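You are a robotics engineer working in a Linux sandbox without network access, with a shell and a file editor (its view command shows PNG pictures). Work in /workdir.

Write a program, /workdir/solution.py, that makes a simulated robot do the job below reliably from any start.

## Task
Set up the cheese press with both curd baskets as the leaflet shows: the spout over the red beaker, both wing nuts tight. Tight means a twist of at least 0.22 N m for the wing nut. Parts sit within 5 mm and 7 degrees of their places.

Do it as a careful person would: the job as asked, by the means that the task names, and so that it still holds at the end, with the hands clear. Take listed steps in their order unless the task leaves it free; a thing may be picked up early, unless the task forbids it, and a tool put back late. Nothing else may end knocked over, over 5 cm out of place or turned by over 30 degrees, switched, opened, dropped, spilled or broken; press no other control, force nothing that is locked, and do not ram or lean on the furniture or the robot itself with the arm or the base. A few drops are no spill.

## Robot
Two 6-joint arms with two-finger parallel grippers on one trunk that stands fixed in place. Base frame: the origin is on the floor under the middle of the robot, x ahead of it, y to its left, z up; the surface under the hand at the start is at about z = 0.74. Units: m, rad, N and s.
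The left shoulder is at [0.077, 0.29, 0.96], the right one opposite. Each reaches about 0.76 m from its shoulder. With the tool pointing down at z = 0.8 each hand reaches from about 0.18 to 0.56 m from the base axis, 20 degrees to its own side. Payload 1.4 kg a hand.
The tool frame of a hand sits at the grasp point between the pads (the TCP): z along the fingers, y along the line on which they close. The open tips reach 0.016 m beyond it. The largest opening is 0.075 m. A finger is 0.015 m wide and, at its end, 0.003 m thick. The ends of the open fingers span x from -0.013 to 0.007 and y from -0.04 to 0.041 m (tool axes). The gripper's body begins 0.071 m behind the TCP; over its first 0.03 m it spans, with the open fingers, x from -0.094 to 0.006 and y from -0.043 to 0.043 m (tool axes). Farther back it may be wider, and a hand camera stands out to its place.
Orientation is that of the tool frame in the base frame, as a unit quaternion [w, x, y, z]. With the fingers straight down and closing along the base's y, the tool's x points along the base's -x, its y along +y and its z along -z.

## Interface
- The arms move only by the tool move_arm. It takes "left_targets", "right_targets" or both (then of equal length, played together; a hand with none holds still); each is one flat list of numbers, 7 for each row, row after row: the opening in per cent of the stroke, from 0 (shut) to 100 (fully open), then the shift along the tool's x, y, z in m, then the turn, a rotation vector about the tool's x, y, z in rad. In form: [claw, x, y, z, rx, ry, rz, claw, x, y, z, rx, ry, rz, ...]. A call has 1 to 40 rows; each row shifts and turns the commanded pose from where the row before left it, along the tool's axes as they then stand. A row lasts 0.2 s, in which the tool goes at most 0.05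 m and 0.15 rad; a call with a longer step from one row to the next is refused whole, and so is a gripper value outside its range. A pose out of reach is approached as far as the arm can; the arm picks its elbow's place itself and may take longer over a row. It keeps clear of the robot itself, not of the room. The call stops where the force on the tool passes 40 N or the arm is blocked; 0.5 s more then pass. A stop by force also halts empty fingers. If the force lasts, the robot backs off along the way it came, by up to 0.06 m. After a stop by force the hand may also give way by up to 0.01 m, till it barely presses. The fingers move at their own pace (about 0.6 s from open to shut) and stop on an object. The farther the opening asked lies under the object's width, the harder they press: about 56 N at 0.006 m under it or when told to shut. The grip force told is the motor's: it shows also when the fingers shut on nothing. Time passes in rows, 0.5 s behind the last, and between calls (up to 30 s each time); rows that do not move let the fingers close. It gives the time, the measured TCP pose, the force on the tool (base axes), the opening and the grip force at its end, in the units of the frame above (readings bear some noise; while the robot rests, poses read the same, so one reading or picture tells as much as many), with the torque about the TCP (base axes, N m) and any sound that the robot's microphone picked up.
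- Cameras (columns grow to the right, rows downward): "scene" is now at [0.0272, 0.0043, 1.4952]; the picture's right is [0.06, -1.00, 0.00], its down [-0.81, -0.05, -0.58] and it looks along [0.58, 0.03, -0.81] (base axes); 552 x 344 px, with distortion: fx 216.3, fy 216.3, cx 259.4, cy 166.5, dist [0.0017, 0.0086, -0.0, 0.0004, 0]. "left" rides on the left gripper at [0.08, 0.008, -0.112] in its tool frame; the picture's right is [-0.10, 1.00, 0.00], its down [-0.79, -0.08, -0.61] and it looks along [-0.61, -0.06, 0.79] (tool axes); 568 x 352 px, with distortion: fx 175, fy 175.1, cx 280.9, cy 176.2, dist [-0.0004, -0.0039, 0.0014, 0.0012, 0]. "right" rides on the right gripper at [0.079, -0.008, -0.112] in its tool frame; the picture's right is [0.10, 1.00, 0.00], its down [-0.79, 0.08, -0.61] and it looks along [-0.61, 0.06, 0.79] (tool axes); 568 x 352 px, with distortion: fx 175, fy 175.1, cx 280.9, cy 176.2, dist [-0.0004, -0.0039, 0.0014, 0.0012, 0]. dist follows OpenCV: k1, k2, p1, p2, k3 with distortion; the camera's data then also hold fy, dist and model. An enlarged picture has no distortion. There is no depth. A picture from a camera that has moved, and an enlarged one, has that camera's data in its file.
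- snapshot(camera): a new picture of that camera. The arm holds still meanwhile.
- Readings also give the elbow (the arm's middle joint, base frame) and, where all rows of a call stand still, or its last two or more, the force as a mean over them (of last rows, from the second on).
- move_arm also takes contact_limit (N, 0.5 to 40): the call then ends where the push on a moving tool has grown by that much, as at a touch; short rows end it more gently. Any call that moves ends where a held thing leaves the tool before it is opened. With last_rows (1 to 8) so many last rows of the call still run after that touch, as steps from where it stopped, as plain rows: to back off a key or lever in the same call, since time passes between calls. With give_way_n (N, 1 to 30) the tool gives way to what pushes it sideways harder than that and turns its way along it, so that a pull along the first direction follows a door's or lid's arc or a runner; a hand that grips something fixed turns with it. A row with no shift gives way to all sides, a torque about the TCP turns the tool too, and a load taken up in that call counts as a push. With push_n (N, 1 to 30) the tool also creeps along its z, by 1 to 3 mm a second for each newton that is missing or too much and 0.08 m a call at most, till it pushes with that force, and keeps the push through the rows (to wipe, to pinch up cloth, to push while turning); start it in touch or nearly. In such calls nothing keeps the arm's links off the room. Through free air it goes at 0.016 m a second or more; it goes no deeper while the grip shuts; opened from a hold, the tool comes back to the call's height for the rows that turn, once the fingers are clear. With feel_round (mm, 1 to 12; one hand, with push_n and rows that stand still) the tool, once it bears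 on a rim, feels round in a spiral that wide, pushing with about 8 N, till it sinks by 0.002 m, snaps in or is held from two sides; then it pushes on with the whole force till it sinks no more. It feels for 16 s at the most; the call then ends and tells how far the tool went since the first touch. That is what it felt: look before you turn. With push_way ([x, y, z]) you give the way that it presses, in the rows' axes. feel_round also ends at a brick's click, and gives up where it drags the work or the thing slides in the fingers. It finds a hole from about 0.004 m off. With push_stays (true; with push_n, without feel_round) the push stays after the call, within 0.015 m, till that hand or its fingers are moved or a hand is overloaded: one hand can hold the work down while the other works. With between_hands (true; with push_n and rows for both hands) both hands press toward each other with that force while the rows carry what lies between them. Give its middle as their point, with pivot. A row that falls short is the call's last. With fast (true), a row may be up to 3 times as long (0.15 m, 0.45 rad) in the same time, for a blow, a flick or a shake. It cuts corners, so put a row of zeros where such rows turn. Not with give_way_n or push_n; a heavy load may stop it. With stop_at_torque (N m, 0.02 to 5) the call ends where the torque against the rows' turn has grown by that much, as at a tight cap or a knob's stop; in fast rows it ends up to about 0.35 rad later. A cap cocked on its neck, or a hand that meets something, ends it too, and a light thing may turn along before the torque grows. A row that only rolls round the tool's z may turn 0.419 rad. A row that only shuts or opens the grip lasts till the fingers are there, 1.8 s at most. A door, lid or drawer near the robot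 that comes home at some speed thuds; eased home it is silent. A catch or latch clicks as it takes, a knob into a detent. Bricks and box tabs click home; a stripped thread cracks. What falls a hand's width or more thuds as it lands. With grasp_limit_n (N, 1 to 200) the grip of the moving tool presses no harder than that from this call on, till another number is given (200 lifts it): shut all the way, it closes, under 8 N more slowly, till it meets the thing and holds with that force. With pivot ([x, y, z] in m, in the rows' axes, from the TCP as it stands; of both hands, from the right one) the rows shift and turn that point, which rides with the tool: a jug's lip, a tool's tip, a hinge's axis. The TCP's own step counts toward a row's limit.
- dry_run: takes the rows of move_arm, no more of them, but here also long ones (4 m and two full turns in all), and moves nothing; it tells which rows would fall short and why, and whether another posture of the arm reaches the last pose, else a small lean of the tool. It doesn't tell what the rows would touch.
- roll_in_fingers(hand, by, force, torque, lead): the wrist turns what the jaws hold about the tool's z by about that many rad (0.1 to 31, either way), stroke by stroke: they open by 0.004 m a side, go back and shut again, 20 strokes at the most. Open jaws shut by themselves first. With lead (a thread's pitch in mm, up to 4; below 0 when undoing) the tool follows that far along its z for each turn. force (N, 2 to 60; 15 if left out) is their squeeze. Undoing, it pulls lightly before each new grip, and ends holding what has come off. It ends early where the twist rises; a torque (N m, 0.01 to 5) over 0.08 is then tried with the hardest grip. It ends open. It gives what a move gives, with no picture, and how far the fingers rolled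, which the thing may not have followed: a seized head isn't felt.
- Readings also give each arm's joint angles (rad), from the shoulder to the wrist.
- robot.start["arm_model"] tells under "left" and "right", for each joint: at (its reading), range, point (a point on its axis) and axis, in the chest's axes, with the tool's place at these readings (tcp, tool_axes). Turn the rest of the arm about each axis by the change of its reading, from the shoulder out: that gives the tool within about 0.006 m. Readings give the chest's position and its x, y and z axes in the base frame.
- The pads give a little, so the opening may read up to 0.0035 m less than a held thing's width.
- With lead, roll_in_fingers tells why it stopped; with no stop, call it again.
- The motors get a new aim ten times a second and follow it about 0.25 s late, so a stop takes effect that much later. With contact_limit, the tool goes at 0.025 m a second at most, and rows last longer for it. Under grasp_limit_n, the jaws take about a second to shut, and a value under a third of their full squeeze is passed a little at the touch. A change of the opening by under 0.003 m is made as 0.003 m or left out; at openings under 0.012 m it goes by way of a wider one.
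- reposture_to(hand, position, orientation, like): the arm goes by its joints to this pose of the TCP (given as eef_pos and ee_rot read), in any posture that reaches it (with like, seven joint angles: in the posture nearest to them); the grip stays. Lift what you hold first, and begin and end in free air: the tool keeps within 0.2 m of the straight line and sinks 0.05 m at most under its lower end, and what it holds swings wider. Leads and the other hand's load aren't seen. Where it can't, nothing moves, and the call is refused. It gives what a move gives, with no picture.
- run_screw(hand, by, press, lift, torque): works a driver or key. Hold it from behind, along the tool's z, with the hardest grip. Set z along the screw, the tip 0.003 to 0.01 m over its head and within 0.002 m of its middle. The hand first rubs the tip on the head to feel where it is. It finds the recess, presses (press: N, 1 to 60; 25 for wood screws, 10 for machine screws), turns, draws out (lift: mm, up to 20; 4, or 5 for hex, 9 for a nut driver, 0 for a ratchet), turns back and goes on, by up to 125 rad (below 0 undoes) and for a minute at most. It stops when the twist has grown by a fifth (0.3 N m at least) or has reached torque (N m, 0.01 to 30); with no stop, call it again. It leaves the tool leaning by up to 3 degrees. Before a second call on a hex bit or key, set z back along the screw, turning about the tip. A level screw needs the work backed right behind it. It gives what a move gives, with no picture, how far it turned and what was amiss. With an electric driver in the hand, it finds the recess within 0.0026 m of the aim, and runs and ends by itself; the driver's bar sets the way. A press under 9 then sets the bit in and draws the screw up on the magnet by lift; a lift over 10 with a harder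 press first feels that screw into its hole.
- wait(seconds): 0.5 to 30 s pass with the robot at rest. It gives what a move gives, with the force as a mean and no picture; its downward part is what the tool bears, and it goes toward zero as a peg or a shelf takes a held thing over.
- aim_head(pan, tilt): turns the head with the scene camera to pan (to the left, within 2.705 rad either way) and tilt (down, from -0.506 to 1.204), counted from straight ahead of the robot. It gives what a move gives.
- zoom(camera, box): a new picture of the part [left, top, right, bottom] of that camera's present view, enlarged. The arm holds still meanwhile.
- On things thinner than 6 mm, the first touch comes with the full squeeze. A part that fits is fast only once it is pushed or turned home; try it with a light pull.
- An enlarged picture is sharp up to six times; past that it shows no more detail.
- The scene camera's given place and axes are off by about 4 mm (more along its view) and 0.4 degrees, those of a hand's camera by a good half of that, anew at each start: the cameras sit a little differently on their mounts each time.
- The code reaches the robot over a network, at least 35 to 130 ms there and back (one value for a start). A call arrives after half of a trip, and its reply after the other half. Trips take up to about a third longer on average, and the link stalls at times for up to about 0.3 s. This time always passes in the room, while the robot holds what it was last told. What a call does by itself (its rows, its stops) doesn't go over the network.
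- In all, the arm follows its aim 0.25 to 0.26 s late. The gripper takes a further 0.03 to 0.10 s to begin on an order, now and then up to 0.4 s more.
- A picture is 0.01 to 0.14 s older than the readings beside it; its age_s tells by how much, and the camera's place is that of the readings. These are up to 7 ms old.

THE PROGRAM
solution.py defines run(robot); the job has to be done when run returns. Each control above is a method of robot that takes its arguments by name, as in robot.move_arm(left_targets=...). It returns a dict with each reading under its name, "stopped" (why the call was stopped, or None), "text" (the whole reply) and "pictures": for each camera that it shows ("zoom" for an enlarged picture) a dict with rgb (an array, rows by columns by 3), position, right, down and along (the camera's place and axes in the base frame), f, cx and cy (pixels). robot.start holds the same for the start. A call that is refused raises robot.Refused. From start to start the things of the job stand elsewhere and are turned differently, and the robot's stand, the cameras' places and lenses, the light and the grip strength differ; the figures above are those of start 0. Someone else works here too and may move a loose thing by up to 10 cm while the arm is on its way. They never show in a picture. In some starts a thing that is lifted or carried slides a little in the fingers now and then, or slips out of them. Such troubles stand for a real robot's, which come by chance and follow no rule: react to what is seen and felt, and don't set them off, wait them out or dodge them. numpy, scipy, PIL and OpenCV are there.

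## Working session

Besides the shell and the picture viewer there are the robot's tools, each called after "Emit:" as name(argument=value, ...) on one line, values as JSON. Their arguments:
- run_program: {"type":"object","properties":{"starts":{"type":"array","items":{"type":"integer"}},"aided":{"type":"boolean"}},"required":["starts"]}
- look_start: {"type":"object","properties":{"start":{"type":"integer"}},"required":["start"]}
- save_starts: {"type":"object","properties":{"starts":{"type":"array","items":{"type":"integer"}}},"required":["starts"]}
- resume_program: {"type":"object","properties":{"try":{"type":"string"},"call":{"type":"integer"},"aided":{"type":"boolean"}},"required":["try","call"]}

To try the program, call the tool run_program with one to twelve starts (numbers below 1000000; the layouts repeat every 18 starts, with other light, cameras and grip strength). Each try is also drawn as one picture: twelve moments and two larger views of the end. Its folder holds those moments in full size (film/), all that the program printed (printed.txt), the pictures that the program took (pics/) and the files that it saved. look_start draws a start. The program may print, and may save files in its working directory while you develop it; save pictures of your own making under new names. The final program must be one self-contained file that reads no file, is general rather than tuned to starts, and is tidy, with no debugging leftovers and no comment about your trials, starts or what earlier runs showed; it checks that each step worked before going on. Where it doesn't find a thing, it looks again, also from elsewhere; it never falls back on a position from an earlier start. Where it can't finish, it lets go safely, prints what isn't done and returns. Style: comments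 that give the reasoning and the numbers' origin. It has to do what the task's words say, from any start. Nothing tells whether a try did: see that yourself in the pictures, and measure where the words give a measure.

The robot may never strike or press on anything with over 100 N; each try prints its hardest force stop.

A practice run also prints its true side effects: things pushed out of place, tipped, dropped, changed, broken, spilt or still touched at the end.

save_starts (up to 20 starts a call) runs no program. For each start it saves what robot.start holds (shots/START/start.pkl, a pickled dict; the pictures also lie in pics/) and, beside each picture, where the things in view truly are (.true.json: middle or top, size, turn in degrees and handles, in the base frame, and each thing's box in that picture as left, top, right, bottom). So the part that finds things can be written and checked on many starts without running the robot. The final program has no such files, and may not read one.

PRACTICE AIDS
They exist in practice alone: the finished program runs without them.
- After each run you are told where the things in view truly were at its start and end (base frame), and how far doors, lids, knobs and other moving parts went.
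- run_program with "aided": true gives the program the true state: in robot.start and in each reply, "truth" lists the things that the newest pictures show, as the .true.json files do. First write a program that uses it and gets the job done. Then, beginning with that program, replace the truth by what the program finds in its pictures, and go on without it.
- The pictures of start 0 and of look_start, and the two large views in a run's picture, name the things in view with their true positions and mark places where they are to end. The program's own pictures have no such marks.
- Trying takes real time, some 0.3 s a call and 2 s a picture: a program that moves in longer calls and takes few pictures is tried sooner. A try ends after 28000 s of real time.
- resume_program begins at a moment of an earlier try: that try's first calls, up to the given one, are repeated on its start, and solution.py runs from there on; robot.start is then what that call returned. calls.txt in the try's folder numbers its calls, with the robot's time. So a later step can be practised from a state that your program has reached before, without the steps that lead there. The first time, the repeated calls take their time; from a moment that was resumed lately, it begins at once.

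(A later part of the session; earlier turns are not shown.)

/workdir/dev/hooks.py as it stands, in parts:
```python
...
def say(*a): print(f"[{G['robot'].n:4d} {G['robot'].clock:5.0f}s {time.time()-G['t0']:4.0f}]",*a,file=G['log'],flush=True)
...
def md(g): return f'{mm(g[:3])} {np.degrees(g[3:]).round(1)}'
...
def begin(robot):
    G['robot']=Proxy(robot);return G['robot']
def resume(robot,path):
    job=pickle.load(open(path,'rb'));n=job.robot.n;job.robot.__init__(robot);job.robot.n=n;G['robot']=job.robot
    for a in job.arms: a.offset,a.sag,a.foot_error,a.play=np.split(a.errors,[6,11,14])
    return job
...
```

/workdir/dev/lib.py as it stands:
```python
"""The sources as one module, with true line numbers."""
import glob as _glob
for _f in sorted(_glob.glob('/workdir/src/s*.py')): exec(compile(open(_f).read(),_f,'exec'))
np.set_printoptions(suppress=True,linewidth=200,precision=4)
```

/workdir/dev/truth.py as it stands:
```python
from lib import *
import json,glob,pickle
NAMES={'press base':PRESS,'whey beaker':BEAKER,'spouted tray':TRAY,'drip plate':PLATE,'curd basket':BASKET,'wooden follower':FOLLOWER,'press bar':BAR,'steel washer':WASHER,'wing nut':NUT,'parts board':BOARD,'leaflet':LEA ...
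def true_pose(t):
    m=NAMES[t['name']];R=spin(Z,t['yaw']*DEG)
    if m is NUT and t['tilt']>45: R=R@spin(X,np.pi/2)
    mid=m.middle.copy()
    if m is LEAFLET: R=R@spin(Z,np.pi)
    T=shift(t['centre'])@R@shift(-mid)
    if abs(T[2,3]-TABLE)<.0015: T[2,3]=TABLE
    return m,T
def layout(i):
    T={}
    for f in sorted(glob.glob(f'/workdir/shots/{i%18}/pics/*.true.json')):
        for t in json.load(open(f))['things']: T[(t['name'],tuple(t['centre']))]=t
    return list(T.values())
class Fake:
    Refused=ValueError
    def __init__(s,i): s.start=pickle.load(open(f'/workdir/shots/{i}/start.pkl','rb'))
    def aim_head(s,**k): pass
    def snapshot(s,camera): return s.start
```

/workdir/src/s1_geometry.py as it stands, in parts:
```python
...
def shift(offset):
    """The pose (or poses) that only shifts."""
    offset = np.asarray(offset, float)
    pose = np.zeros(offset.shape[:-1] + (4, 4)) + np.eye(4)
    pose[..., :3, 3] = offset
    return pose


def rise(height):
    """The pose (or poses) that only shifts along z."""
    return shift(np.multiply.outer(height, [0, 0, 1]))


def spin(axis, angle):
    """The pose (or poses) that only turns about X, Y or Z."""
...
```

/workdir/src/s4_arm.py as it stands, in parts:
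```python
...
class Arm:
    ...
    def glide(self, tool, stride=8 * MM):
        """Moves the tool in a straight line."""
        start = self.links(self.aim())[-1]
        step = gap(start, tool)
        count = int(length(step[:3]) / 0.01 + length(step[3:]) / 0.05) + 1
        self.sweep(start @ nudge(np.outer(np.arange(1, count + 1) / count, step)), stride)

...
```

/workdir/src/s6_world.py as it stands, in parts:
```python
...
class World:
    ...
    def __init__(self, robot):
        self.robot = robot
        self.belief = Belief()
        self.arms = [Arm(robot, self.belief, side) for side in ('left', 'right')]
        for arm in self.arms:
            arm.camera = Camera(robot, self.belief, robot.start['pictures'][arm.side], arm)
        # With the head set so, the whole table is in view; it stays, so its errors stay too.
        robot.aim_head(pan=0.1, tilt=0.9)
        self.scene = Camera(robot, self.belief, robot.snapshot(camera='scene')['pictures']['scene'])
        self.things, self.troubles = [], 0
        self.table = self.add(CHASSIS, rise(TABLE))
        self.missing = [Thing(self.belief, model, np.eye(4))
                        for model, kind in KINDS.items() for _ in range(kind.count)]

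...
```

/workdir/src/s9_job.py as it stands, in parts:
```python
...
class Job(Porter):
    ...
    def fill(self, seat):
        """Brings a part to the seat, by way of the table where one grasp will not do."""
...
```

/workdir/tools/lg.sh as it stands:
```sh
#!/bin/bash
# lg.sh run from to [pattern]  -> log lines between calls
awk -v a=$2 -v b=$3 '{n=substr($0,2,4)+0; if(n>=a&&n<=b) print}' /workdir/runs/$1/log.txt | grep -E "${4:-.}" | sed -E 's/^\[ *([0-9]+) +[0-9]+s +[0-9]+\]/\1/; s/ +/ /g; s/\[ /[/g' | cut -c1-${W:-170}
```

```bash
cd /workdir; tools/lg.sh 031_start17 0 600 "move|grip|lower|fit left beaker|fit right beaker|!!|find .* beaker" | head -40; echo; tools/lg.sh 031_start10 0 260 "move|grip|lower|settle|travel|fit (left|right) wing|!!|find .* wing|STOP" | tail -n +16 | head -50
```

```text
38 find scene follower [0.277 0.541 0.74 ] tilt 0 | est-true [-0.6 -1.1 0.1] true [0.278, 0.542, 0.756] tilt 0 yaw -35.0
40 find scene follower [0.467 0.57 0.74 ] tilt 0 | est-true [-1.3 -2.5 0. ] true [0.468, 0.573, 0.756] tilt 0 yaw 8.0
42 find scene beaker [0.211 0.254 0.74 ] tilt 0 | est-true [-0.5 -1.7 0. ] true [0.212, 0.256, 0.756] tilt 0 yaw 18.0
98 >> move beaker [0.211 0.254 0.74 ] left pinch 0 cost 1.0 lean -0>-0 to press [0.313 0.164 0.762]
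107 fit left beaker n=249 sc=0.86 d=[-1.8 0.3 0.5] [-0. 0.1 -0. ] chi=1.0 sig=[2.2 1.1 1. ]
115 fit left beaker n=270 sc=0.88 d=[-0.5 -0.2 0.1] [-0.1 -0. 0. ] chi=1.2 sig=[0.6 0.4 0.6]
131 lower left above -0.6 miss [-14. 6.2 0.6] F [-1.9, 0.3, 2.2]
132 grip left 0.0 -> 0.0 26.1N
132 !! TROUBLE the fingers missed the beaker @ pick_up:221 < move:198
133 grip left 60.0 -> 60.1 0.0N
142 fit scene follower n=185 sc=0.90 d=[-0.2 -0.4 0.7] [0.1 -0.1 0. ] chi=1.1 sig=[0.3 0.5 0.7]
143 fit scene follower n=171 sc=0.85 d=[-0. 0.1 0.1] [0. -0. 0.] chi=1.2 sig=[0.5 0.6 0.8]
159 find scene beaker MISSING [[0.2, 0.259, 0.74]]
166 find right beaker [0.196 0.256 0.74 ] tilt 0 | est-true [-1.8 -0.5 0.1] true [0.198, 0.257, 0.756] tilt 0 yaw 13.0
166 >> move beaker [0.196 0.256 0.74 ] left pinch 0 cost 1.9 lean -0>-0 to press [0.312 0.164 0.762]
176 fit left beaker n=182 sc=0.88 d=[-0. -1.7 0.3] [-0. -0. 0.] chi=0.9 sig=[2.2 2.2 0.7]
184 fit left beaker n=187 sc=0.91 d=[0.5 0.1 0. ] [-0.1 -0.1 -0. ] chi=1.1 sig=[0.6 0.4 0.5]
206 lower left above -0.2 miss [-37.7 5.3 0.2] F [-2.5, 0.3, 2.2]
207 grip left 0.0 -> 1.1 0.1N
207 !! TROUBLE the fingers missed the beaker @ pick_up:221 < move:198
208 grip left 60.0 -> 60.5 0.2N
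217 fit scene follower n=185 sc=0.90 d=[-0.2 -0.4 0.6] [0.1 -0. 0. ] chi=1.1 sig=[0.2 0.4 0.6]
218 fit scene follower n=171 sc=0.86 d=[-0. 0. 0.1] [0. -0. 0.] chi=0.8 sig=[0.4 0.5 0.7]
234 find scene beaker MISSING [[0.2, 0.259, 0.74]]
265 find left beaker [0.197 0.255 0.74 ] tilt 0 | est-true [-0.8 -1.9 -0. ] true [0.198, 0.257, 0.756] tilt 0 yaw 13.0
265 >> move beaker [0.197 0.255 0.74 ] left pinch 0 cost 1.9 lean -0>-0 to press [0.312 0.164 0.762]
276 fit left beaker n=206 sc=0.85 d=[-0.6 -0.5 0.4] [-0. 0. -0.] chi=1.1 sig=[1.6 1.3 0.6]
284 fit left beaker n=198 sc=0.89 d=[-0.3 0.2 0.1] [-0. 0. -0.] chi=0.7 sig=[0.6 0.4 0.5]
306 lower left above -0.0 miss [-36.5 5.3 0. ] F [0.3, -1.2, 0.8]
307 grip left 0.0 -> 0.0 44.3N
307 !! TROUBLE the fingers missed the beaker @ pick_up:221 < move:198
308 grip left 60.0 -> 60.3 0.0N
317 fit scene follower n=185 sc=0.90 d=[-0.2 -0.3 0.5] [0.1 -0. 0. ] chi=1.1 sig=[0.2 0.4 0.6]
318 fit scene follower n=171 sc=0.86 d=[-0. -0. 0.1] [0. -0. 0.] chi=0.6 sig=[0.4 0.5 0.6]
334 find scene beaker MISSING [[0.2, 0.259, 0.74]]
340 find left beaker [0.193 0.255 0.74 ] tilt 1 | est-true [-4.6 -2. 0. ] true [0.198, 0.257, 0.756] tilt 0 yaw 13.0
340 >> move beaker [0.193 0.255 0.74 ] left pinch 0 cost 4.9 lean -1>-0 to press [0.312 0.164 0.762]
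349 fit left beaker n=223 sc=0.86 d=[3.5 -0.4 0.3] [-0.1 -0.4 -0. ] chi=2.1 sig=[1.8 1.5 0.6]
362 fit left beaker n=181 sc=0.91 d=[-0.1 0.1 -0.3] [-0.1 0. 0. ] chi=1.1 sig=[0.7 0.4 0.5]
383 lower left above 0.4 miss [-37.9 5.7 -0.4] F [0.6, -0.3, 0.7]

88 find scene follower [0.524 0.454 0.74 ] tilt 0 | est-true [-1.8 -9.7 -0. ] true [0.526, 0.464, 0.756] tilt 0 yaw 173.0
94 find scene wing nut [0.426 -0.313 0.748] tilt 91 | est-true [-1. -10. 0.3] true [0.431, -0.292, 0.748] tilt 90 yaw 162.0
95 find scene wing nut MISSING [[0.185, 0.119, 0.748]]
96 travel right to [0.272 0.072 0.941] q [1.2 0.67 -0.51 -0.25 -0.02 1.19]
103 find right wing nut [0.169 0.108 0.748] tilt 90 | est-true [-1. -8.6 0.5] true [0.18, 0.112, 0.748] tilt 90 yaw 65.0
103 >> move wing nut [0.169 0.108 0.748] right pinch 0 cost 2.8 lean -15>-15 to chassis [0.438 -0.078 0.748]
104 travel right to [0.2 0.105 0.834] q [1.11 0.71 -0.1 -0.69 0.19 -1.48]
111 settle right miss [-5.2 2. -22.9] 3.57
112 fit right wing nut n=27 sc=0.67 d=[1.3 2.8 -0.1] [0. -0. 0.1] chi=1.2 sig=[2.6 1.3 1.9]
119 settle right miss [-13.3 4.3 -41. ] 3.49
120 fit right wing nut n=26 sc=0.72 d=[0.1 0.1 -0.2] [-0.2 0.1 0.1] chi=0.8 sig=[0.3 1.2 0.4]
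127 settle right miss [-14.4 3.7 -43.6] 3.54
128 lower right above 65.5 miss [-14.4 3.7 -65.5] F [0.1, -0.4, 0.9]
128 !! TROUBLE the fingers met something on their way round the wing nut @ pick_up:218 < move:198
129 grip right 58.0 -> 58.0 0.1N
131 travel right to [0.235 0.099 1.002] q [1.04 0.66 -0.69 -0.09 0.19 -1.37]
136 fit scene follower n=170 sc=0.85 d=[0. -0.2 0.4] [0.1 0. 0. ] chi=1.6 sig=[0.3 0.5 0.8]
137 fit scene follower n=152 sc=0.83 d=[0.2 0.2 -0.1] [-0. 0. -0.] chi=1.4 sig=[0.5 0.5 0.8]
138 travel right to [0.235 0.099 1.001] q [1.04 0.66 -0.69 -0.09 0.19 -1.38]
148 find scene wing nut MISSING [[0.196, 0.116, 0.748]]
149 travel right to [0.238 0.105 1.005] q [1.04 0.67 -0.72 -0.1 0.19 -1.36]
154 find right wing nut MISSING [[0.168, 0.111, 0.748]]
155 travel right to [0.239 0.101 1.008] q [1.04 0.66 -0.71 -0.09 0.17 -1.38]
162 find right wing nut MISSING [[0.168, 0.111, 0.748]]
163 travel right to [0.235 0.105 1.011] q [1.05 0.66 -0.72 -0.09 0.17 -1.39]
168 find right wing nut MISSING [[0.178, 0.121, 0.748]]
169 travel right to [0.233 0.103 1.013] q [1.05 0.65 -0.71 -0.09 0.17 -1.4 ]
174 find right wing nut MISSING [[0.166, 0.111, 0.748]]
175 travel right to [0.223 0.118 1.018] q [1.09 0.65 -0.73 -0.09 0.16 -1.56]
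176 travel left to [0.202 0.556 0.885] q [0.98 0.32 0.26 -0.56 0.07 -0.84]
185 find left wing nut MISSING []
186 travel right to [0.223 0.118 1.018] q [1.09 0.65 -0.74 -0.09 0.16 -1.56]
187 travel left to [0.335 0.294 0.886] q [0.37 0.52 0.24 -0.3 -0.34 0.93]
192 find left wing nut [0.164 0.108 0.749] tilt 91 | est-true [-5.1 -8.7 0.4] true [0.18, 0.112, 0.748] tilt 90 yaw 65.0
192 >> move wing nut [0.164 0.108 0.749] right pinch 2 cost 7.9 lean -21>-20 to chassis [0.436 -0.26 0.748]
193 travel left to [0.106 0.584 1.058] q [1.48 -0. -0.09 -0.3 -0. 0.01]
194 travel right to [0.227 0.128 1.017] q [1.09 0.68 -0.79 -0.09 0.16 -1.56]
201 settle right miss [-38. -11.5 -201.9] 10.27
202 fit right wing nut n=89 sc=0.81 d=[5.1 2.5 0.4] [0.4 -0.7 0. ] chi=2.0 sig=[2.9 1.2 2.5]
209 settle right miss [-40.3 -7.1 -203.8] 9.78
210 fit right wing nut n=92 sc=0.80 d=[-0.3 1.1 0.5] [0.1 -0.2 0.1] chi=1.6 sig=[0.8 1. 0.7]
217 settle right miss [-41.4 -6.4 -203.2] 9.56
250 lower right above 72.1 miss [-58.6 -12.3 -72.1] F [-0.7, 0.3, 1.1]
250 !! TROUBLE the fingers met something on their way round the wing nut @ pick_up:218 < move:198
251 grip right 58.0 -> 58.0 0.0N
253 travel right to [0.254 0.135 1.011] q [1.08 0.74 -0.88 -0.1 0.06 -1.55]
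259 fit scene follower n=170 sc=0.85 d=[-0. -0.1 0.3] [0. -0. 0.] chi=1.0 sig=[0.2 0.4 0.7]
260 fit scene follower n=152 sc=0.84 d=[0.1 0.1 -0.1] [-0. 0. -0.] chi=0.8 sig=[0.5 0.5 0.7]
```

```bash
cd /workdir; cat > solution.py <<'E'
import sys;sys.path.insert(0,'/workdir/dev')
from hooks import *
def run(robot):
    job=resume(robot,'/workdir/runs/031_start17/cp0098.pkl');R=job.robot;arm=job.arms[0]
    _s=Arm.send
    def send(self,j,**k):
        _s(self,j,**k);t=R.last['text']
        say('send',len(j),'cmd-read',md(gap(self.reading,self.command)),'|',t[:t.index('clock')] if 'clock' in t else t[:300])
        if R.n==125: say(t);say(list(R.last))
    Arm.send=send
    try: job.fill(job.seats[0])
    except Trouble as t: say(t)
    T=arm.reading
    for d in ([.03,0,0],[.06,0,0],[0,0,.05],[-.03,0,0]):
        r=R.dry_run(left_targets=[100,*gap(T,shift(d)@T)]);say(d,{k:v for k,v in r.items() if k not in('truth','pictures')})
E
```

```text
(no output)
```

Emit:
resume_program(try="031_start17", call=98, aided=true)

```text
start 17: the program ran to its end; ended at 170 s after 71 calls; force stops 0; side effects: curd cup is still touched; picture: runs/032_start17/film.png
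truly, at the start (base frame, m): press base middle [0.372, 0.165, 0.851], turned -91.0 degrees; whey beaker middle [0.212, 0.256, 0.756], turned 18.0 degrees; spouted tray middle [0.281, -0.057, 0.749], turned -76.0 degrees; drip plate middle [0.492, -0.051, 0.752], turned -100.0 degrees; curd basket middle [0.264, 0.377, 0.766], turned -151.0 degrees; wooden follower middle [0.278, 0.542, 0.756], turned -35.0 degrees; curd basket middle [0.418, 0.379, 0.766], turned -79.0 degrees; wooden follower middle [0.468, 0.573, 0.756], turned 8.0 degrees; press bar middle [0.373, -0.363, 0.749], turned 133.0 degrees; steel washer middle [0.37, -0.168, 0.757], turned -90.0 degrees; steel washer middle [0.417, -0.168, 0.757], turned -90.0 degrees; wing nut middle [0.192, -0.221, 0.748], turned 149.0 degrees; wing nut middle [0.33, -0.22, 0.748], turned 13.0 degrees; parts board middle [0.345, -0.168, 0.748], turned -90.0 degrees; leaflet middle [0.73, 0.116, 0.873], turned -83.0 degrees
truly, at the end (base frame, m): press base middle [0.372, 0.165, 0.851], turned -91.0 degrees; whey beaker middle [0.317, 0.165, 0.792], turned 53.0 degrees; spouted tray middle [0.281, -0.057, 0.749], turned -76.0 degrees; drip plate middle [0.492, -0.051, 0.752], turned -100.0 degrees; curd basket middle [0.264, 0.377, 0.766], turned -151.0 degrees; wooden follower middle [0.278, 0.542, 0.756], turned -35.0 degrees; curd basket middle [0.418, 0.379, 0.766], turned -79.0 degrees; wooden follower middle [0.468, 0.573, 0.756], turned 8.0 degrees; press bar middle [0.373, -0.363, 0.749], turned 133.0 degrees; steel washer middle [0.37, -0.168, 0.757], turned -90.0 degrees; steel washer middle [0.417, -0.168, 0.757], turned -90.0 degrees; wing nut middle [0.192, -0.221, 0.748], turned 149.0 degrees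; wing nut middle [0.33, -0.22, 0.748], turned 13.0 degrees; parts board middle [0.345, -0.168, 0.748], turned -90.0 degrees; leaflet middle [0.73, 0.116, 0.873], turned -83.0 degrees
```

```bash
cd /workdir; ls runs | tail -1; cut -c1-900 runs/032*/log.txt | sed -E 's/ +/ /g' | tail -60 | head -70
```

```text
032_start17
right_ee_rot: [0.144, 0.671, 0.715, -0.136]
right_force: [0.4, -1.5, 0.8]
right_moment: [0.02, 0.02, -0.06]
right_width: 0.0751
right_grasp_force: 0.1
right_joint angles: [-1.491, 0.002, 0.0, 1.477, 1.265, 1.58, 0.014]
right_elbow: [0.0621, -0.32, 1.2239]
left joints allow a turn about the tool's z of: [1.222, -1.745]
chest position: [0.0001, 0.0001, 0.96]
chest axes: [[1.0, 0.0, 0.0], [0.0, 1.0, 0.0], [0.0, 0.0, 1.0]]
head pan, tilt: [0.099, 0.902]
[ 125 137s 114] ['stopped', 'text', 'clock', 'left_eef_pos', 'left_ee_rot', 'left_force', 'left_moment', 'left_width', 'left_grasp_force', 'left_joint angles', 'left_elbow', 'right_eef_pos', 'right_ee_rot', 'right_force', 'right_moment', 'right_width', 'right_grasp_force', 'right_joint angles', 'right_elbow', "left joints allow a turn about the tool's z of", 'chest position', 'chest axes', 'head pan, tilt', 'truth', 'pictures']
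[ 126 138s 114] send 1 cmd-read [16.3 3.8 15.9] [ 0.1 0.3 -0.8] | 
[ 127 139s 115] send 1 cmd-read [16.3 3.6 15.8] [ 0.1 0.4 -0.6] | 
[ 127 139s 115] settle left miss [-10. 1.6 -10. ] 0.14
[ 128 140s 116] send 1 cmd-read [18.2 4.1 17. ] [ 0.1 0.5 -0.5] | 
[ 129 140s 116] send 1 cmd-read [17.7 4.7 16.8] [ 0. 0.5 -0.4] | 
[ 130 141s 117] send 1 cmd-read [18. 4.2 16.2] [ 0. 0.5 -0.2] | 
[ 131 142s 118] send 1 cmd-read [18.1 3.9 16.6] [ 0. 0.7 -0.2] | 
[ 132 143s 118] send 1 cmd-read [17.8 3.9 16.7] [ 0. 0.7 -0.4] | 
[ 133 144s 119] send 1 cmd-read [16.4 4. 16.2] [ 0.2 0. -0.5] | 
[ 133 144s 119] lower left above -0.7 miss [-10.2 1.8 0.7] F [0.1, 1.7, 1.3]
[ 134 146s 122] send 2 cmd-read [16.9 3.4 15.9] [ 0.2 0.2 -0.5] | 
[ 134 146s 122] grip left 0.0 -> 41.6 12.1N
[ 135 148s 125] send 7 cmd-read [14.7 4.2 14.9] [-0. 0.4 -0.5] | 
[ 136 148s 126] fit left beaker n=360 sc=0.90 d=[-1. 0.9 -0.4] [ 0. 0.1 -0. ] chi=0.9 sig=[1.8 1.8 2. ]
[ 137 151s 130] send 11 cmd-read [13.4 5.8 16.7] [ 0.3 -0.1 -0.9] | 
[ 137 151s 130] travel left to [0.337 0.158 0.835] q [-0.42 0.43 0.32 -0.76 -0.01 0.36]
[ 138 152s 132] send 1 cmd-read [15. 5.8 17.3] [ 0.2 0.2 -0.8] | 
[ 139 152s 133] send 1 cmd-read [16.8 8.8 17.2] [ 0.1 0.6 -0.7] | 
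[ 140 153s 134] send 1 cmd-read [16.3 9.4 17.3] [ 0.1 0.9 -0.7] | 
[ 141 154s 135] send 1 cmd-read [16.3 8.6 16.9] [-0.1 1. -0.8] | 
[ 142 155s 136] send 1 cmd-read [16.3 8. 17.3] [-0.1 0.9 -0.6] | 
[ 143 156s 137] send 1 cmd-read [16.3 8.3 17.3] [-0.2 0.7 -0.6] | 
[ 144 156s 139] send 1 cmd-read [16.4 8.3 17.3] [-0.2 0.5 -0.5] | 
[ 144 156s 139] settle left miss [-10. 2.6 -11.8] 0.21
[ 150 160s 147] fit left beaker n=326 sc=0.89 d=[ 1. 0. -0.1] [-0.1 -3.3 0. ] chi=6.4 sig=[0.4 0.3 0.4]
[ 150 160s 147] fit left press n=271 sc=0.53 d=[-0.4 0.2 -0.2] [ 0.1 -0. -0.4] chi=2.2 sig=[1. 1.2 0.9]
[ 151 160s 148] fit scene beaker n=103 sc=0.84 d=[-0.1 -0.1 0.1] [ 0.1 -0.2 0. ] chi=1.0 sig=[0.4 0.3 0.6]
[ 151 160s 148] fit scene press n=304 sc=0.79 d=[-0.2 -0.4 0.2] [-0.1 -0. 0.1] chi=2.1 sig=[0.2 0.3 0.5]
[ 152 162s 151] send 2 cmd-read [10.1 7.6 17.8] [ 0.2 -0.2 -0.5] | 
[ 153 162s 153] send 1 cmd-read [10.8 7.2 17. ] [ 0.2 -0.7 -0.3] | 
[ 154 163s 154] send 1 cmd-read [10.2 7.3 16.3] [ 0.3 -0.8 -0.2] | 
[ 155 164s 156] send 1 cmd-read [10.8 6.1 16. ] [ 0.3 -0.7 -0.3] | 
[ 156 165s 158] send 1 cmd-read [10.4 6.5 15.8] [ 0.3 -0.8 -0.5] | 
[ 157 166s 159] send 1 cmd-read [10.4 6.5 15.8] [ 0.3 -0.8 -0.6] | 
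[ 158 166s 161] send 1 cmd-read [10.4 6.5 15.8] [ 0.4 -0.9 -0.7] | 
[ 158 166s 161] settle left miss [ -4.5 0.6 -10. ] 0.19
[ 164 170s 168] fit left beaker n=351 sc=0.20 d=[-0. -0.2 0.5] [ 0.5 0.2 -0. ] chi=2.0 sig=[0.4 0.3 0.4]
[ 164 170s 168] JOLT left beaker n=351 sc=0.43 d=[-9.4 -1. -8.8] [ -9.2 -12.6 -0. ] chi=4.5 sig=[4.5 4.5 4. ]
[ 164 170s 168] fit left press n=236 sc=0.51 d=[0.5 0.1 0.2] [ 0.1 -0.1 -0.4] chi=2.9 sig=[0.5 0.6 0.4]
[ 165 170s 169] fit scene beaker n=92 sc=0.22 d=[-0.2 -0.4 -0.2] [ 0.1 -0. 0. ] chi=1.5 sig=[0.5 0.4 0.6]
[ 165 170s 169] JOLT scene beaker n=92 sc=0.42 d=[-12.3 -3.1 -3.4] [ 2.5 -3.7 -0. ] chi=3.6 sig=[4.5 4.5 4. ]
[ 165 170s 169] fit scene press n=289 sc=0.79 d=[ 0.1 0.1 -0.3] [-0.1 -0. 0.2] chi=1.9 sig=[0.2 0.3 0.4]
[ 165 170s 169] !! TROUBLE the beaker is not seen in the hand @ watch:240 < set_down:256 < move:199
[ 165 170s 169] the beaker is not seen in the hand
[ 166 170s 170] [0.03, 0, 0] {'stopped': None, 'text': 'every row is in reach', 'every row is in reach': ''}
[ 167 170s 170] [0.06, 0, 0] {'stopped': None, 'text': 'every row is in reach', 'every row is in reach': ''}
[ 168 170s 170] [0, 0, 0.05] {'stopped': None, 'text': 'every row is in reach', 'every row is in reach': ''}
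[ 169 170s 170] [-0.03, 0, 0] {'stopped': None, 'text': 'every row is in reach', 'every row is in reach': ''}
```

```bash
cd /workdir; sed -E 's/ +/ /g' runs/032*/log.txt | cut -c1-500 | head -32 | grep -v "^right_\|^left_[fmwg]"; sed -E 's/ +/ /g' runs/032*/log.txt | grep -A3 "^\[ 125" | cut -c1-300 | head
```

```text
[ 98 112s 91] >> fill beaker
[ 98 112s 91] CHECKPOINT cp0098 call 98
[ 98 112s 91] >> move beaker [0.211 0.254 0.74 ] left pinch 0 cost 1.0 lean -0>-0 to press [0.313 0.164 0.762]
[ 99 118s 95] send 26 cmd-read [10.9 2.9 12.1] [-0. 0.4 -0.3] | 
[ 99 118s 95] travel left to [0.222 0.25 0.825] q [-0.27 -0.03 0.95 -0.94 -0.01 0.08]
[ 100 119s 96] send 1 cmd-read [11.3 3. 12.3] [-0. 0.5 -0.3] | 
[ 101 120s 97] send 1 cmd-read [17.4 5. 18.2] [-0. 0.8 -0.5] | 
[ 102 121s 98] send 1 cmd-read [16.4 5.5 17. ] [ 0. 0.8 -0.7] | 
[ 103 122s 98] send 1 cmd-read [15.3 4.7 16.5] [ 0. 0.6 -0.4] | 
[ 104 122s 99] send 1 cmd-read [15.4 4.9 16.3] [ 0.2 0.4 -0.4] | 
[ 105 123s 100] send 1 cmd-read [15.3 4.7 16.2] [ 0.3 0.3 -0.3] | 
[ 106 124s 100] send 1 cmd-read [15.3 4.6 16.2] [ 0.4 0.1 -0.2] | 
[ 106 124s 100] settle left miss [ -9.1 1.4 -10.3] 0.31
[ 112 127s 105] fit left beaker n=250 sc=0.89 d=[-2.3 0.1 0. ] [-0. 0.1 0. ] chi=1.0 sig=[2.3 1.1 1. ]
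[ 113 128s 106] send 3 cmd-read [17.6 5. 16.4] [ 0.3 0.4 -0.4] | 
[ 114 129s 107] send 1 cmd-read [17.5 4.7 16.4] [ 0.3 0.5 -0.2] | 
[ 115 130s 107] send 1 cmd-read [17.5 4.6 16.4] [ 0.4 0.6 -0.1] | 
[ 116 131s 108] send 1 cmd-read [16.2 3.8 15.6] [ 0.3 0.3 -0.5] | 
[ 117 132s 108] send 1 cmd-read [16.4 3.3 15.6] [ 0.2 0.1 -0.7] | 
[ 118 132s 109] send 1 cmd-read [16.9 3.6 16.3] [ 0.1 0.3 -0.5] | 
[ 119 133s 110] send 1 cmd-read [16.4 3.6 16.2] [ 0.1 0.2 -0.3] | 
[ 119 133s 110] settle left miss [-10. 1.8 -10.4] 0.17
[ 120 133s 111] fit left beaker n=240 sc=0.92 d=[ 0.1 -0.6 0.3] [-0.1 0. 0. ] chi=1.9 sig=[0.6 0.4 0.5]
[ 121 134s 111] send 1 cmd-read [17.5 4.3 17.1] [ 0.1 0.8 -0.4] | 
[ 122 135s 112] send 1 cmd-read [15.4 3.8 16.2] [ 0. 0.3 -0. ] | 
[ 123 136s 112] send 1 cmd-read [15.8 3.6 16.2] [ 0.1 0.2 -0.3] | 
[ 124 136s 113] send 1 cmd-read [16.6 3.6 15.9] [ 0.1 0.3 -0.5] | 
[ 125 137s 114] send 1 cmd-read [16.3 3.7 15.9] [ 0.1 0.3 -0.6] | 
[ 125 137s 114] clock: 137.3
left_eef_pos: [0.2206, 0.252, 0.8006]
left_ee_rot: [0.006, 0.098, 0.995, -0.007]
[ 125 137s 114] send 1 cmd-read [16.3 3.7 15.9] [ 0.1 0.3 -0.6] | 
[ 125 137s 114] clock: 137.3
left_eef_pos: [0.2206, 0.252, 0.8006]
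left_ee_rot: [0.006, 0.098, 0.995, -0.007]
left_force: [-0.2, 0.1, -0.3]
--
[ 125 137s 114] ['stopped', 'text', 'clock', 'left_eef_pos', 'left_ee_rot', 'left_force', 'left_moment', 'left_width', 'left_grasp_force', 'left_joint angles', 'left_elbow', 'right_eef_pos', 'right_ee_rot', 'right_force', 'right_moment', 'right_width', 'right_grasp_force', 'right_joint angles', 'rig
[ 126 138s 114] send 1 cmd-read [16.3 3.8 15.9] [ 0.1 0.3 -0.8] | 
[ 127 139s 115] send 1 cmd-read [16.3 3.6 15.8] [ 0.1 0.4 -0.6] | 
[ 127 139s 115] settle left miss [-10. 1.6 -10. ] 0.14
```

```bash
cd /workdir; cat > solution.py <<'E'
import sys;sys.path.insert(0,'/workdir/dev')
from hooks import *
def run(robot):
    R=begin(robot);job=Job(R);arm=job.arms[0]
    def dry(tools):
        tools=np.array(tools);st=gap(np.concatenate([[arm.command],tools[:-1]]),tools)
        return R.dry_run(left_targets=np.insert(st,0,77,1).ravel().tolist())['text']
    for x,y,lean,hd in((.18,.11,-15,-25),(.18,.11,0,0),(.2,.11,0,0),(.22,.11,0,0),(.25,.11,0,0),(.21,.254,0,0),(.24,.28,0,0),(.2,.11,0,90),(.18,.11,-30,0)):
        T=shift([x,y,.9])@spin(Z,hd*DEG)@spin(Y,-lean*DEG)@DOWN
        say(x,y,lean,hd,dry([rise(-.01*k)@T for k in range(15)])[:700])
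    T=shift([.18,.11,.76])@spin(Z,-25*DEG)@spin(Y,15*DEG)@DOWN
    arm.glide(rise(.16)@T,.03)
    for k in range(3):
        try: arm.glide(rise(.08-.02*k)@T)
        except Trouble as t: say(t)
        say(md(gap(arm.reading,arm.command)),[l for l in R.last['text'].splitlines() if not l.startswith(('left_','right_','chest','head'))])
E
```

```text
(no output)
```

Emit:
run_program(starts=[7], aided=true)

```text
start 7: the program ran to its end; ended at 8 s after 15 calls; force stops 0; side effects: none; picture: runs/033_start7/film.png
truly, at the start (base frame, m): press base middle [0.526, 0.05, 0.851], turned -90.0 degrees; whey beaker middle [0.341, 0.142, 0.756], turned 155.0 degrees; spouted tray middle [0.42, -0.151, 0.749], turned -86.0 degrees; drip plate middle [0.647, -0.155, 0.752], turned 84.0 degrees; curd basket middle [0.385, 0.316, 0.766], turned 2.0 degrees; wooden follower middle [0.382, 0.474, 0.756], turned -30.0 degrees; curd basket middle [0.596, 0.243, 0.766], turned -159.0 degrees; wooden follower middle [0.623, 0.407, 0.756], turned 83.0 degrees; press bar middle [0.493, -0.438, 0.749], turned -62.0 degrees; steel washer middle [0.468, -0.254, 0.757], turned -89.0 degrees; steel washer middle [0.515, -0.253, 0.757], turned -89.0 degrees; wing nut middle [0.545, -0.126, 0.748], turned 120.0 degrees; wing nut middle [0.352, -0.35, 0.748], turned 38.0 degrees; parts board middle [0.443, -0.255, 0.748], turned -89.0 degrees
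truly, at the end (base frame, m): press base middle [0.526, 0.05, 0.851], turned -90.0 degrees; whey beaker middle [0.341, 0.142, 0.756], turned 155.0 degrees; spouted tray middle [0.42, -0.151, 0.749], turned -86.0 degrees; drip plate middle [0.647, -0.155, 0.752], turned 84.0 degrees; curd basket middle [0.385, 0.316, 0.766], turned 2.0 degrees; wooden follower middle [0.382, 0.474, 0.756], turned -30.0 degrees; curd basket middle [0.596, 0.243, 0.766], turned -159.0 degrees; wooden follower middle [0.623, 0.407, 0.756], turned 83.0 degrees; press bar middle [0.493, -0.438, 0.749], turned -62.0 degrees; steel washer middle [0.468, -0.254, 0.757], turned -89.0 degrees; steel washer middle [0.515, -0.253, 0.757], turned -89.0 degrees; wing nut middle [0.545, -0.126, 0.748], turned 120.0 degrees; wing nut middle [0.352, -0.35, 0.748], turned 38.0 degrees; parts board middle [0.443, -0.255, 0.748], turned -89.0 degrees
```

```bash
cd /workdir; cut -c1-900 runs/033*/log.txt | sed -E 's/ +/ /g' | head -70
```

```text
[ 3 1s 2] 0.18 0.11 -15 -25 left hand would fall short: row 4, 5, 6, 7, 8, 9, 10, 11, 12, 13, 14, 15 (row 4: the arm would meet the robot's body; short by 0.006 m and 0.0 rad; no clear posture reaches the last pose from here; it does with the tool turned by [-0.227, 0.105, 0.07] rad about the base axes)
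[ 4 1s 2] 0.18 0.11 0 0 every row is in reach
[ 5 1s 2] 0.2 0.11 0 0 every row is in reach
[ 6 1s 2] 0.22 0.11 0 0 every row is in reach
[ 7 1s 2] 0.25 0.11 0 0 every row is in reach
[ 8 1s 3] 0.21 0.254 0 0 left hand would fall short: row 4, 5, 6, 7, 8, 9, 10, 11, 12, 13, 14, 15 (row 4: the arm would meet the robot's body; short by 0.009 m and 0.0 rad; another posture of the arm reaches the last pose)
[ 9 1s 3] 0.24 0.28 0 0 every row is in reach
[ 10 1s 3] 0.2 0.11 0 90 left hand would fall short: row 1, 2, 3, 4, 5, 6, 7, 8, 9, 10, 11, 12, 13, 14, 15 (row 1: joint 6 at its end (1 is at the shoulder); short by 0.034 m and 0.14 rad; no clear posture reaches the last pose from here)
[ 11 1s 3] 0.18 0.11 -30 0 every row is in reach
[ 13 7s 7] [-10.3 -0.1 36.6] [0.1 0.3 0.3] ['clock: 6.8', "left hand out of reach, approached as far as the arm can: row 7 (row 7: the arm would meet the robot's body; short by 0.006 m and 0.0 rad)", "left joints allow a turn about the tool's z of: [2.618, -1.571]"]
[ 14 8s 8] [-15.4 -0.2 56. ] [0.1 0.3 0.3] ['clock: 7.6', "left hand out of reach, approached as far as the arm can: row 1 (row 1: the arm would meet the robot's body; short by 0.006 m and 0.0 rad)", "left joints allow a turn about the tool's z of: [2.618, -1.571]"]
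[ 15 8s 9] [-20.5 -0.3 75.4] [0.1 0.3 0.3] ['clock: 8.4', "left hand out of reach, approached as far as the arm can: row 1 (row 1: the arm would meet the robot's body; short by 0.006 m and 0.0 rad)", "left joints allow a turn about the tool's z of: [2.618, -1.571]"]
```

```bash
cd /workdir
W=200 tools/lg.sh 031_start3 0 3000 "==|>> (move|lose|put|peek)|!!|STOP|SOUND" | head -42
```

```text
88 >> move beaker [0.309 0.18 0.74 ] left pinch 0 cost 0.8 lean 20>20 to press [0.564 0.186 0.762]
105 !! TROUBLE the beaker is not where it was @ pick_up:214 < move:198
114 >> lose beaker
127 >> peek beaker
176 >> move beaker [0.3 0.182 0.74 ] left pinch 0 cost 1.4 lean 20>20 to press [0.564 0.186 0.762]
185 !! TROUBLE the beaker is not where it was @ pick_up:214 < move:198
201 >> lose wing nut
202 >> lose beaker
214 >> move beaker [0.309 0.18 0.74 ] left pinch 0 cost 1.8 lean 30>30 to press [0.566 0.187 0.762]
247 STOPPED stopped in row 14 (left hand): the arm was blocked; the commanded pose is now the measured one
247 !! TROUBLE the left arm was stopped in row 14 (left hand): the arm was blocked; the commanded pose is now the measured one @ send:209 < follow:225 < travel:218 < set_down:250 < move:199
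251 >> put_away left
308 >> lose beaker
320 >> move beaker [0.358 0.146 0.74 ] left pinch 0 cost 2.1 lean 20>20 to press [0.589 0.191 0.762]
394 == moved beaker off seat [-0.2 -2.1 1.5] [-0.2 -0.1 -130.2] | est-true [-0.5 11.6 0.3] true [0.592, 0.18, 0.779] tilt 0 yaw -133.0
394 >> move tray [0.355 -0.054 0.74 ] left pinch 0 cost 1.0 lean 20>20 to press [0.507 0.191 0.798]
463 == moved tray off seat [-0.1 -1.2 0.2] [-0. -0.1 -0.4] | est-true [0. 10.6 -0.5] true [0.518, 0.18, 0.807] tilt 0 yaw 90.0
463 >> move basket [0.324 0.289 0.74 ] left pinch 0 cost 0.7 lean 20>20 to press [0.506 0.191 0.801]
528 == moved basket off seat [1.9 -1.4 0.5] [0. 0.1 130.8] | est-true [-0. 10.9 -0.1] true [0.508, 0.182, 0.828] tilt 0 yaw 7.0
528 >> move follower [0.31 0.436 0.74 ] left pinch 0 cost 0.8 lean 10>10 to press [0.508 0.192 0.829]
594 == moved follower off seat [3.2 -2.4 0.9] [0.1 -0.1 -30.2] | est-true [-0.3 11.2 0. ] true [0.509, 0.183, 0.846] tilt 0 yaw -127.0
594 >> move follower [0.509 0.194 0.83 ] left pinch 0 cost 1.1 lean 20>20 to press [0.508 0.193 0.829]
661 == moved follower off seat [1.4 -1.9 1. ] [0. -0. -19.8] | est-true [-0.6 10.5 0.2] true [0.509, 0.182, 0.846] tilt 0 yaw -116.0
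661 >> move drip plate [0.574 -0.03 0.74 ] left pinch 0 cost 1.3 lean 35>35 to press [0.508 0.192 0.854]
734 == moved drip plate off seat [2.5 -3.5 0.4] [-0. -0.1 -69.2] | est-true [-0.1 11.5 0.1] true [0.51, 0.182, 0.867] tilt 0 yaw -106.0
734 >> move drip plate [0.51 0.193 0.855] left pinch 0 cost 0.8 lean 0>0 to press [0.508 0.193 0.854]
790 == moved drip plate off seat [2.3 -3.4 0.6] [-0. -0.2 -70. ] | est-true [-0.4 11. 0.2] true [0.51, 0.182, 0.867] tilt 0 yaw -108.0
790 >> move drip plate [0.51 0.193 0.855] left pinch 0 cost 0.8 lean -0>0 to press [0.508 0.193 0.854]
846 == moved drip plate off seat [2.4 -3.4 0.8] [0. -0. -70.4] | est-true [-0.3 11.3 0.4] true [0.51, 0.182, 0.867] tilt 0 yaw -111.0
846 >> move drip plate [0.51 0.193 0.855] left pinch 0 cost 0.8 lean 0>0 to press [0.508 0.193 0.854]
902 == moved drip plate off seat [2.2 -4.1 0.5] [-0.1 -0.1 -70. ] | est-true [-0.5 11.1 0.1] true [0.511, 0.182, 0.867] tilt 0 yaw -113.0
902 >> move drip plate [0.51 0.193 0.855] left pinch 0 cost 0.8 lean 0>0 to press [0.508 0.193 0.854]
971 == moved drip plate off seat [1.2 -3.9 0.7] [0. 0. -70.2] | est-true [-0.6 11.1 0.3] true [0.511, 0.181, 0.867] tilt 0 yaw -116.0
971 !! TROUBLE the drip plate does not stay in its place @ fill:418
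982 >> move drip plate [0.51 0.192 0.855] left pinch 0 cost 1.1 lean 0>0 to press [0.508 0.193 0.854]
1053 == moved drip plate off seat [1.7 -3.8 1. ] [-0. -0.1 -70.2] | est-true [-0.7 10.6 0.5] true [0.511, 0.182, 0.867] tilt 0 yaw -119.0
1053 >> move drip plate [0.51 0.193 0.855] left pinch 0 cost 1.7 lean 0>0 to press [0.509 0.193 0.854]
1110 == moved drip plate off seat [0.7 -4.6 0.8] [0. 0. -69.9] | est-true [-0.8 10.8 0.3] true [0.512, 0.181, 0.867] tilt 0 yaw -121.0
1110 >> move drip plate [0.511 0.192 0.855] left pinch 0 cost 1.4 lean 0>0 to press [0.509 0.193 0.854]
1173 == moved drip plate off seat [1.3 -3.5 0.4] [0. -0.1 -69.8] | est-true [-0. 11.1 -0.1] true [0.51, 0.181, 0.867] tilt 0 yaw -124.0
1173 >> move drip plate [0.51 0.192 0.854] left pinch 0 cost 1.5 lean 20>20 to press [0.508 0.193 0.854]
1237 == moved drip plate off seat [2.9 -3.3 0.5] [-0.1 -0.1 -69.9] | est-true [-0.2 10.8 0. ] true [0.51, 0.183, 0.867] tilt 0 yaw -124.0
```

```bash
cd /workdir; W=150 tools/lg.sh 031_start3 88 105; W=150 tools/lg.sh 031_start3 176 185;  W=150 tools/lg.sh 031_start3 214 252;  W=150 tools/lg.sh 031_start3 661 734
```

```text
88 fit right press n=350 sc=0.82 d=[0.2 0. 0.9] [-0. -0.1 -0. ] chi=1.1 sig=[1.9 1.7 1.8]
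88 calibrate right dq [-0.1 0.5 0. 4.4 0.5 0.3] foot [16.8 9.5 -3.2] | est-true [0.4 11.6 2.4] true [0.505, 0.175, 0.851] tilt 0 yaw 90.0
88 >> survey 
88 >> fill beaker
88 CHECKPOINT cp0088 call 88
88 >> move beaker [0.309 0.18 0.74 ] left pinch 0 cost 0.8 lean 20>20 to press [0.564 0.186 0.762]
89 travel right to [0.097 -0.585 1.059] q [-1.51 0.01 -0.1 -0.3 0. 0. ]
90 travel left to [0.192 0.133 0.86 ] q [-1.17 -0.14 0.93 -0.96 0.52 0.83]
97 settle left miss [102.3 44.5 -46.8] 83.34
98 fit left beaker n=87 sc=0.82 d=[-0.2 -2.4 0.5] [-0.2 -0. -0. ] chi=1.5 sig=[1.2 1.8 1.1]
105 settle left miss [98.7 38.2 -48. ] 83.28
105 !! TROUBLE the beaker is not where it was @ pick_up:214 < move:198
105 >> recover 
105 >> clear_hands 
176 find right beaker [0.3 0.182 0.74 ] tilt 1 | est-true [-8.9 12.9 0. ] true [0.309, 0.169, 0.756] tilt 0 yaw -13.0
176 >> fill beaker
176 CHECKPOINT cp0176 call 176
176 >> move beaker [0.3 0.182 0.74 ] left pinch 0 cost 1.4 lean 20>20 to press [0.564 0.186 0.762]
177 travel right to [0.099 -0.583 1.058] q [-1.5 0.01 -0.1 -0.3 0.01 -0. ]
178 travel left to [0.289 -0.188 0.775] q [-1.21 1.42 -1.21 -0.42 0.35 0.27]
185 settle left miss [6.7 369. 38.6] 52.50
185 !! TROUBLE the beaker is not where it was @ pick_up:214 < move:198
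185 >> recover 
185 >> clear_hands 
214 find scene wing nut [0.315 -0.163 0.748] tilt 91 | est-true [-0. 10.2 0.1] true [0.322, -0.183, 0.748] tilt 90 yaw 35.0
214 >> fill beaker
214 CHECKPOINT cp0214 call 214
214 >> move beaker [0.309 0.18 0.74 ] left pinch 0 cost 1.8 lean 30>30 to press [0.566 0.187 0.762]
215 travel left to [0.292 0.157 0.767] q [-0.7 0.43 0.69 -1.03 0.45 1.68]
222 settle left miss [14.2 15.6 42.1] 2.03
223 fit left beaker n=331 sc=0.83 d=[-1.9 0.1 1.1] [0.1 0.4 -0.1] chi=2.0 sig=[1.5 1.4 1.2]
230 settle left miss [13.1 15.7 38.6] 1.63
231 fit left beaker n=345 sc=0.79 d=[-0.6 -0.4 -0.4] [0. 0.1 -0. ] chi=2.3 sig=[0.4 0.5 0.3]
238 settle left miss [12.5 15.8 34.6] 1.57
238 lower left above -16.6 miss [12.5 15.8 16.6] F [2.1, -1.4, 4.2]
239 grip left 0.0 -> 39.6 9.7N
246 fit left beaker n=220 sc=0.89 d=[-0.4 -0.8 0.1] [-0.3 0.2 0. ] chi=0.5 sig=[1.8 1.8 2. ]
247 STOPPED stopped in row 14 (left hand): the arm was blocked; the commanded pose is now the measured one
247 !! TROUBLE the left arm was stopped in row 14 (left hand): the arm was blocked; the commanded pose is now the measured one @ send:209 < follow:225
247 >> recover 
247 >> clear_hands 
250 fit left beaker n=247 sc=0.18 d=[-0.4 0.1 0.8] [-0. -0.4 0. ] chi=4.4 sig=[0.3 0.3 0.2]
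250 JOLT left beaker n=247 sc=0.91 d=[-2. 0.1 2.3] [0. -5. 0.1] chi=1.3 sig=[4.5 4.5 4. ]
251 >> put_away left
252 travel left to [0.349 0.157 0.778] q [-0.47 0.34 0.8 -1.57 -0.04 0. ]
661 fit scene follower n=98 sc=0.68 d=[-0.2 0.3 -0. ] [0. -0. -0.] chi=0.7 sig=[0.5 0.6 0.5]
661 let_go 
661 == moved follower off seat [1.4 -1.9 1. ] [0. -0. -19.8] | est-true [-0.6 10.5 0.2] true [0.509, 0.182, 0.846] tilt 0 yaw -116.0
661 >> fill drip plate
661 CHECKPOINT cp0661 call 661
661 >> move drip plate [0.574 -0.03 0.74 ] left pinch 0 cost 1.3 lean 35>35 to press [0.508 0.192 0.854]
662 travel left to [0.535 -0.049 0.809] q [-0.59 1.1 -0.67 -0.99 -0.28 -0.36]
669 settle left miss [-4.6 -2.7 -0.2] 1.18
670 fit left drip plate n=269 sc=0.82 d=[0.2 -2.1 0.6] [-0.4 0.2 -0. ] chi=3.5 sig=[1.1 1.1 1.3]
677 settle left miss [-3.9 -2.7 -0. ] 1.02
683 fit left drip plate n=318 sc=0.80 d=[-0.1 -0.2 0.3] [-0.1 0.2 0. ] chi=2.4 sig=[0.5 0.5 0.5]
690 settle left miss [-5.8 -2.3 -2.5] 1.02
695 lower left above -1.7 miss [-4.4 -2.6 1.7] F [-3.9, 3.2, 1.0]
696 grip left 0.0 -> 3.6 53.2N
698 fit left drip plate n=325 sc=0.72 d=[2.5 3.2 0.4] [0.4 -0.9 -0. ] chi=2.6 sig=[1.7 1.7 1.6]
699 travel left to [0.477 0.154 0.916] q [-0.29 0.34 0.18 -1.1 -0.26 -0.3 ]
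702 settle left miss [-1.1 -0.4 -0.2] 0.90
703 fit left drip plate n=263 sc=0.76 d=[0.1 -0. -0. ] [0. 0. 0.] chi=0.2 sig=[0.4 0.3 0.3]
703 fit left follower n=63 sc=0.56 d=[0.4 1.6 -0.6] [0.1 0. 0.1] chi=1.8 sig=[1. 1.1 1. ]
703 fit left press n=229 sc=0.77 d=[-0.1 -0.8 0.6] [-0.1 -0.1 -0. ] chi=2.3 sig=[0.4 0.5 0.4]
704 fit scene drip plate n=109 sc=0.90 d=[0.1 -0.1 -0.1] [0. 0. -0.] chi=0.5 sig=[0.3 0.3 0.3]
704 fit scene follower not in view
704 fit scene press n=452 sc=0.78 d=[-0.2 -0.3 0. ] [0. 0.1 0.1] chi=1.8 sig=[0.3 0.3 0.2]
711 settle left miss [0.1 -1. -1.4] 0.77
712 fit left drip plate n=298 sc=0.74 d=[0. -0. 0.] [-0. 0. 0.] chi=0.2 sig=[0.4 0.3 0.3]
712 fit left follower n=56 sc=0.30 d=[0. -0.5 -0. ] [-0. -0. -0.] chi=1.2 sig=[0.4 0.5 0.4]
712 fit left press n=212 sc=0.76 d=[-0. -0.7 0.4] [-0. -0.1 -0.1] chi=2.0 sig=[0.5 0.5 0.4]
713 fit scene drip plate n=106 sc=0.88 d=[0. 0.2 0.1] [-0. 0. 0.] chi=1.1 sig=[0.3 0.3 0.3]
713 fit scene follower not in view
713 fit scene press n=456 sc=0.77 d=[-0.2 -0. 0. ] [0. 0.1 0.1] chi=1.2 sig=[0.2 0.3 0.2]
720 settle left miss [0.2 -0.4 -0.6] 0.78
728 lower left above 2.9 miss [-2.5 0.2 -2.9] F [0.3, -0.1, 3.5]
729 fit left drip plate n=345 sc=0.73 d=[0.1 0.1 0.3] [0.3 -0.2 0. ] chi=1.1 sig=[0.4 0.3 0.3]
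729 fit left follower not in view
729 fit left press n=21 sc=0.93 d=[0.1 -0.1 0.1] [-0. -0. -0.] chi=0.2 sig=[0.6 0.6 0.5]
731 grip left 18.0 -> 17.7 0.1N
733 fit left drip plate n=263 sc=0.78 d=[0.1 -0.2 0.1] [-0. 0.2 -0. ] chi=0.2 sig=[1.7 1.7 1.6]
734 fit scene drip plate n=176 sc=0.81 d=[0.1 1.3 0.3] [0.1 -0.1 0. ] chi=2.3 sig=[0.6 0.6 0.6]
734 let_go 
734 == moved drip plate off seat [2.5 -3.5 0.4] [-0. -0.1 -69.2] | est-true [-0.1 11.5 0.1] true [0.51, 0.182, 0.867] tilt 0 yaw -106.0
734 >> move drip plate [0.51 0.193 0.855] left pinch 0 cost 0.8 lean 0>0 to press [0.508 0.193 0.854]
```

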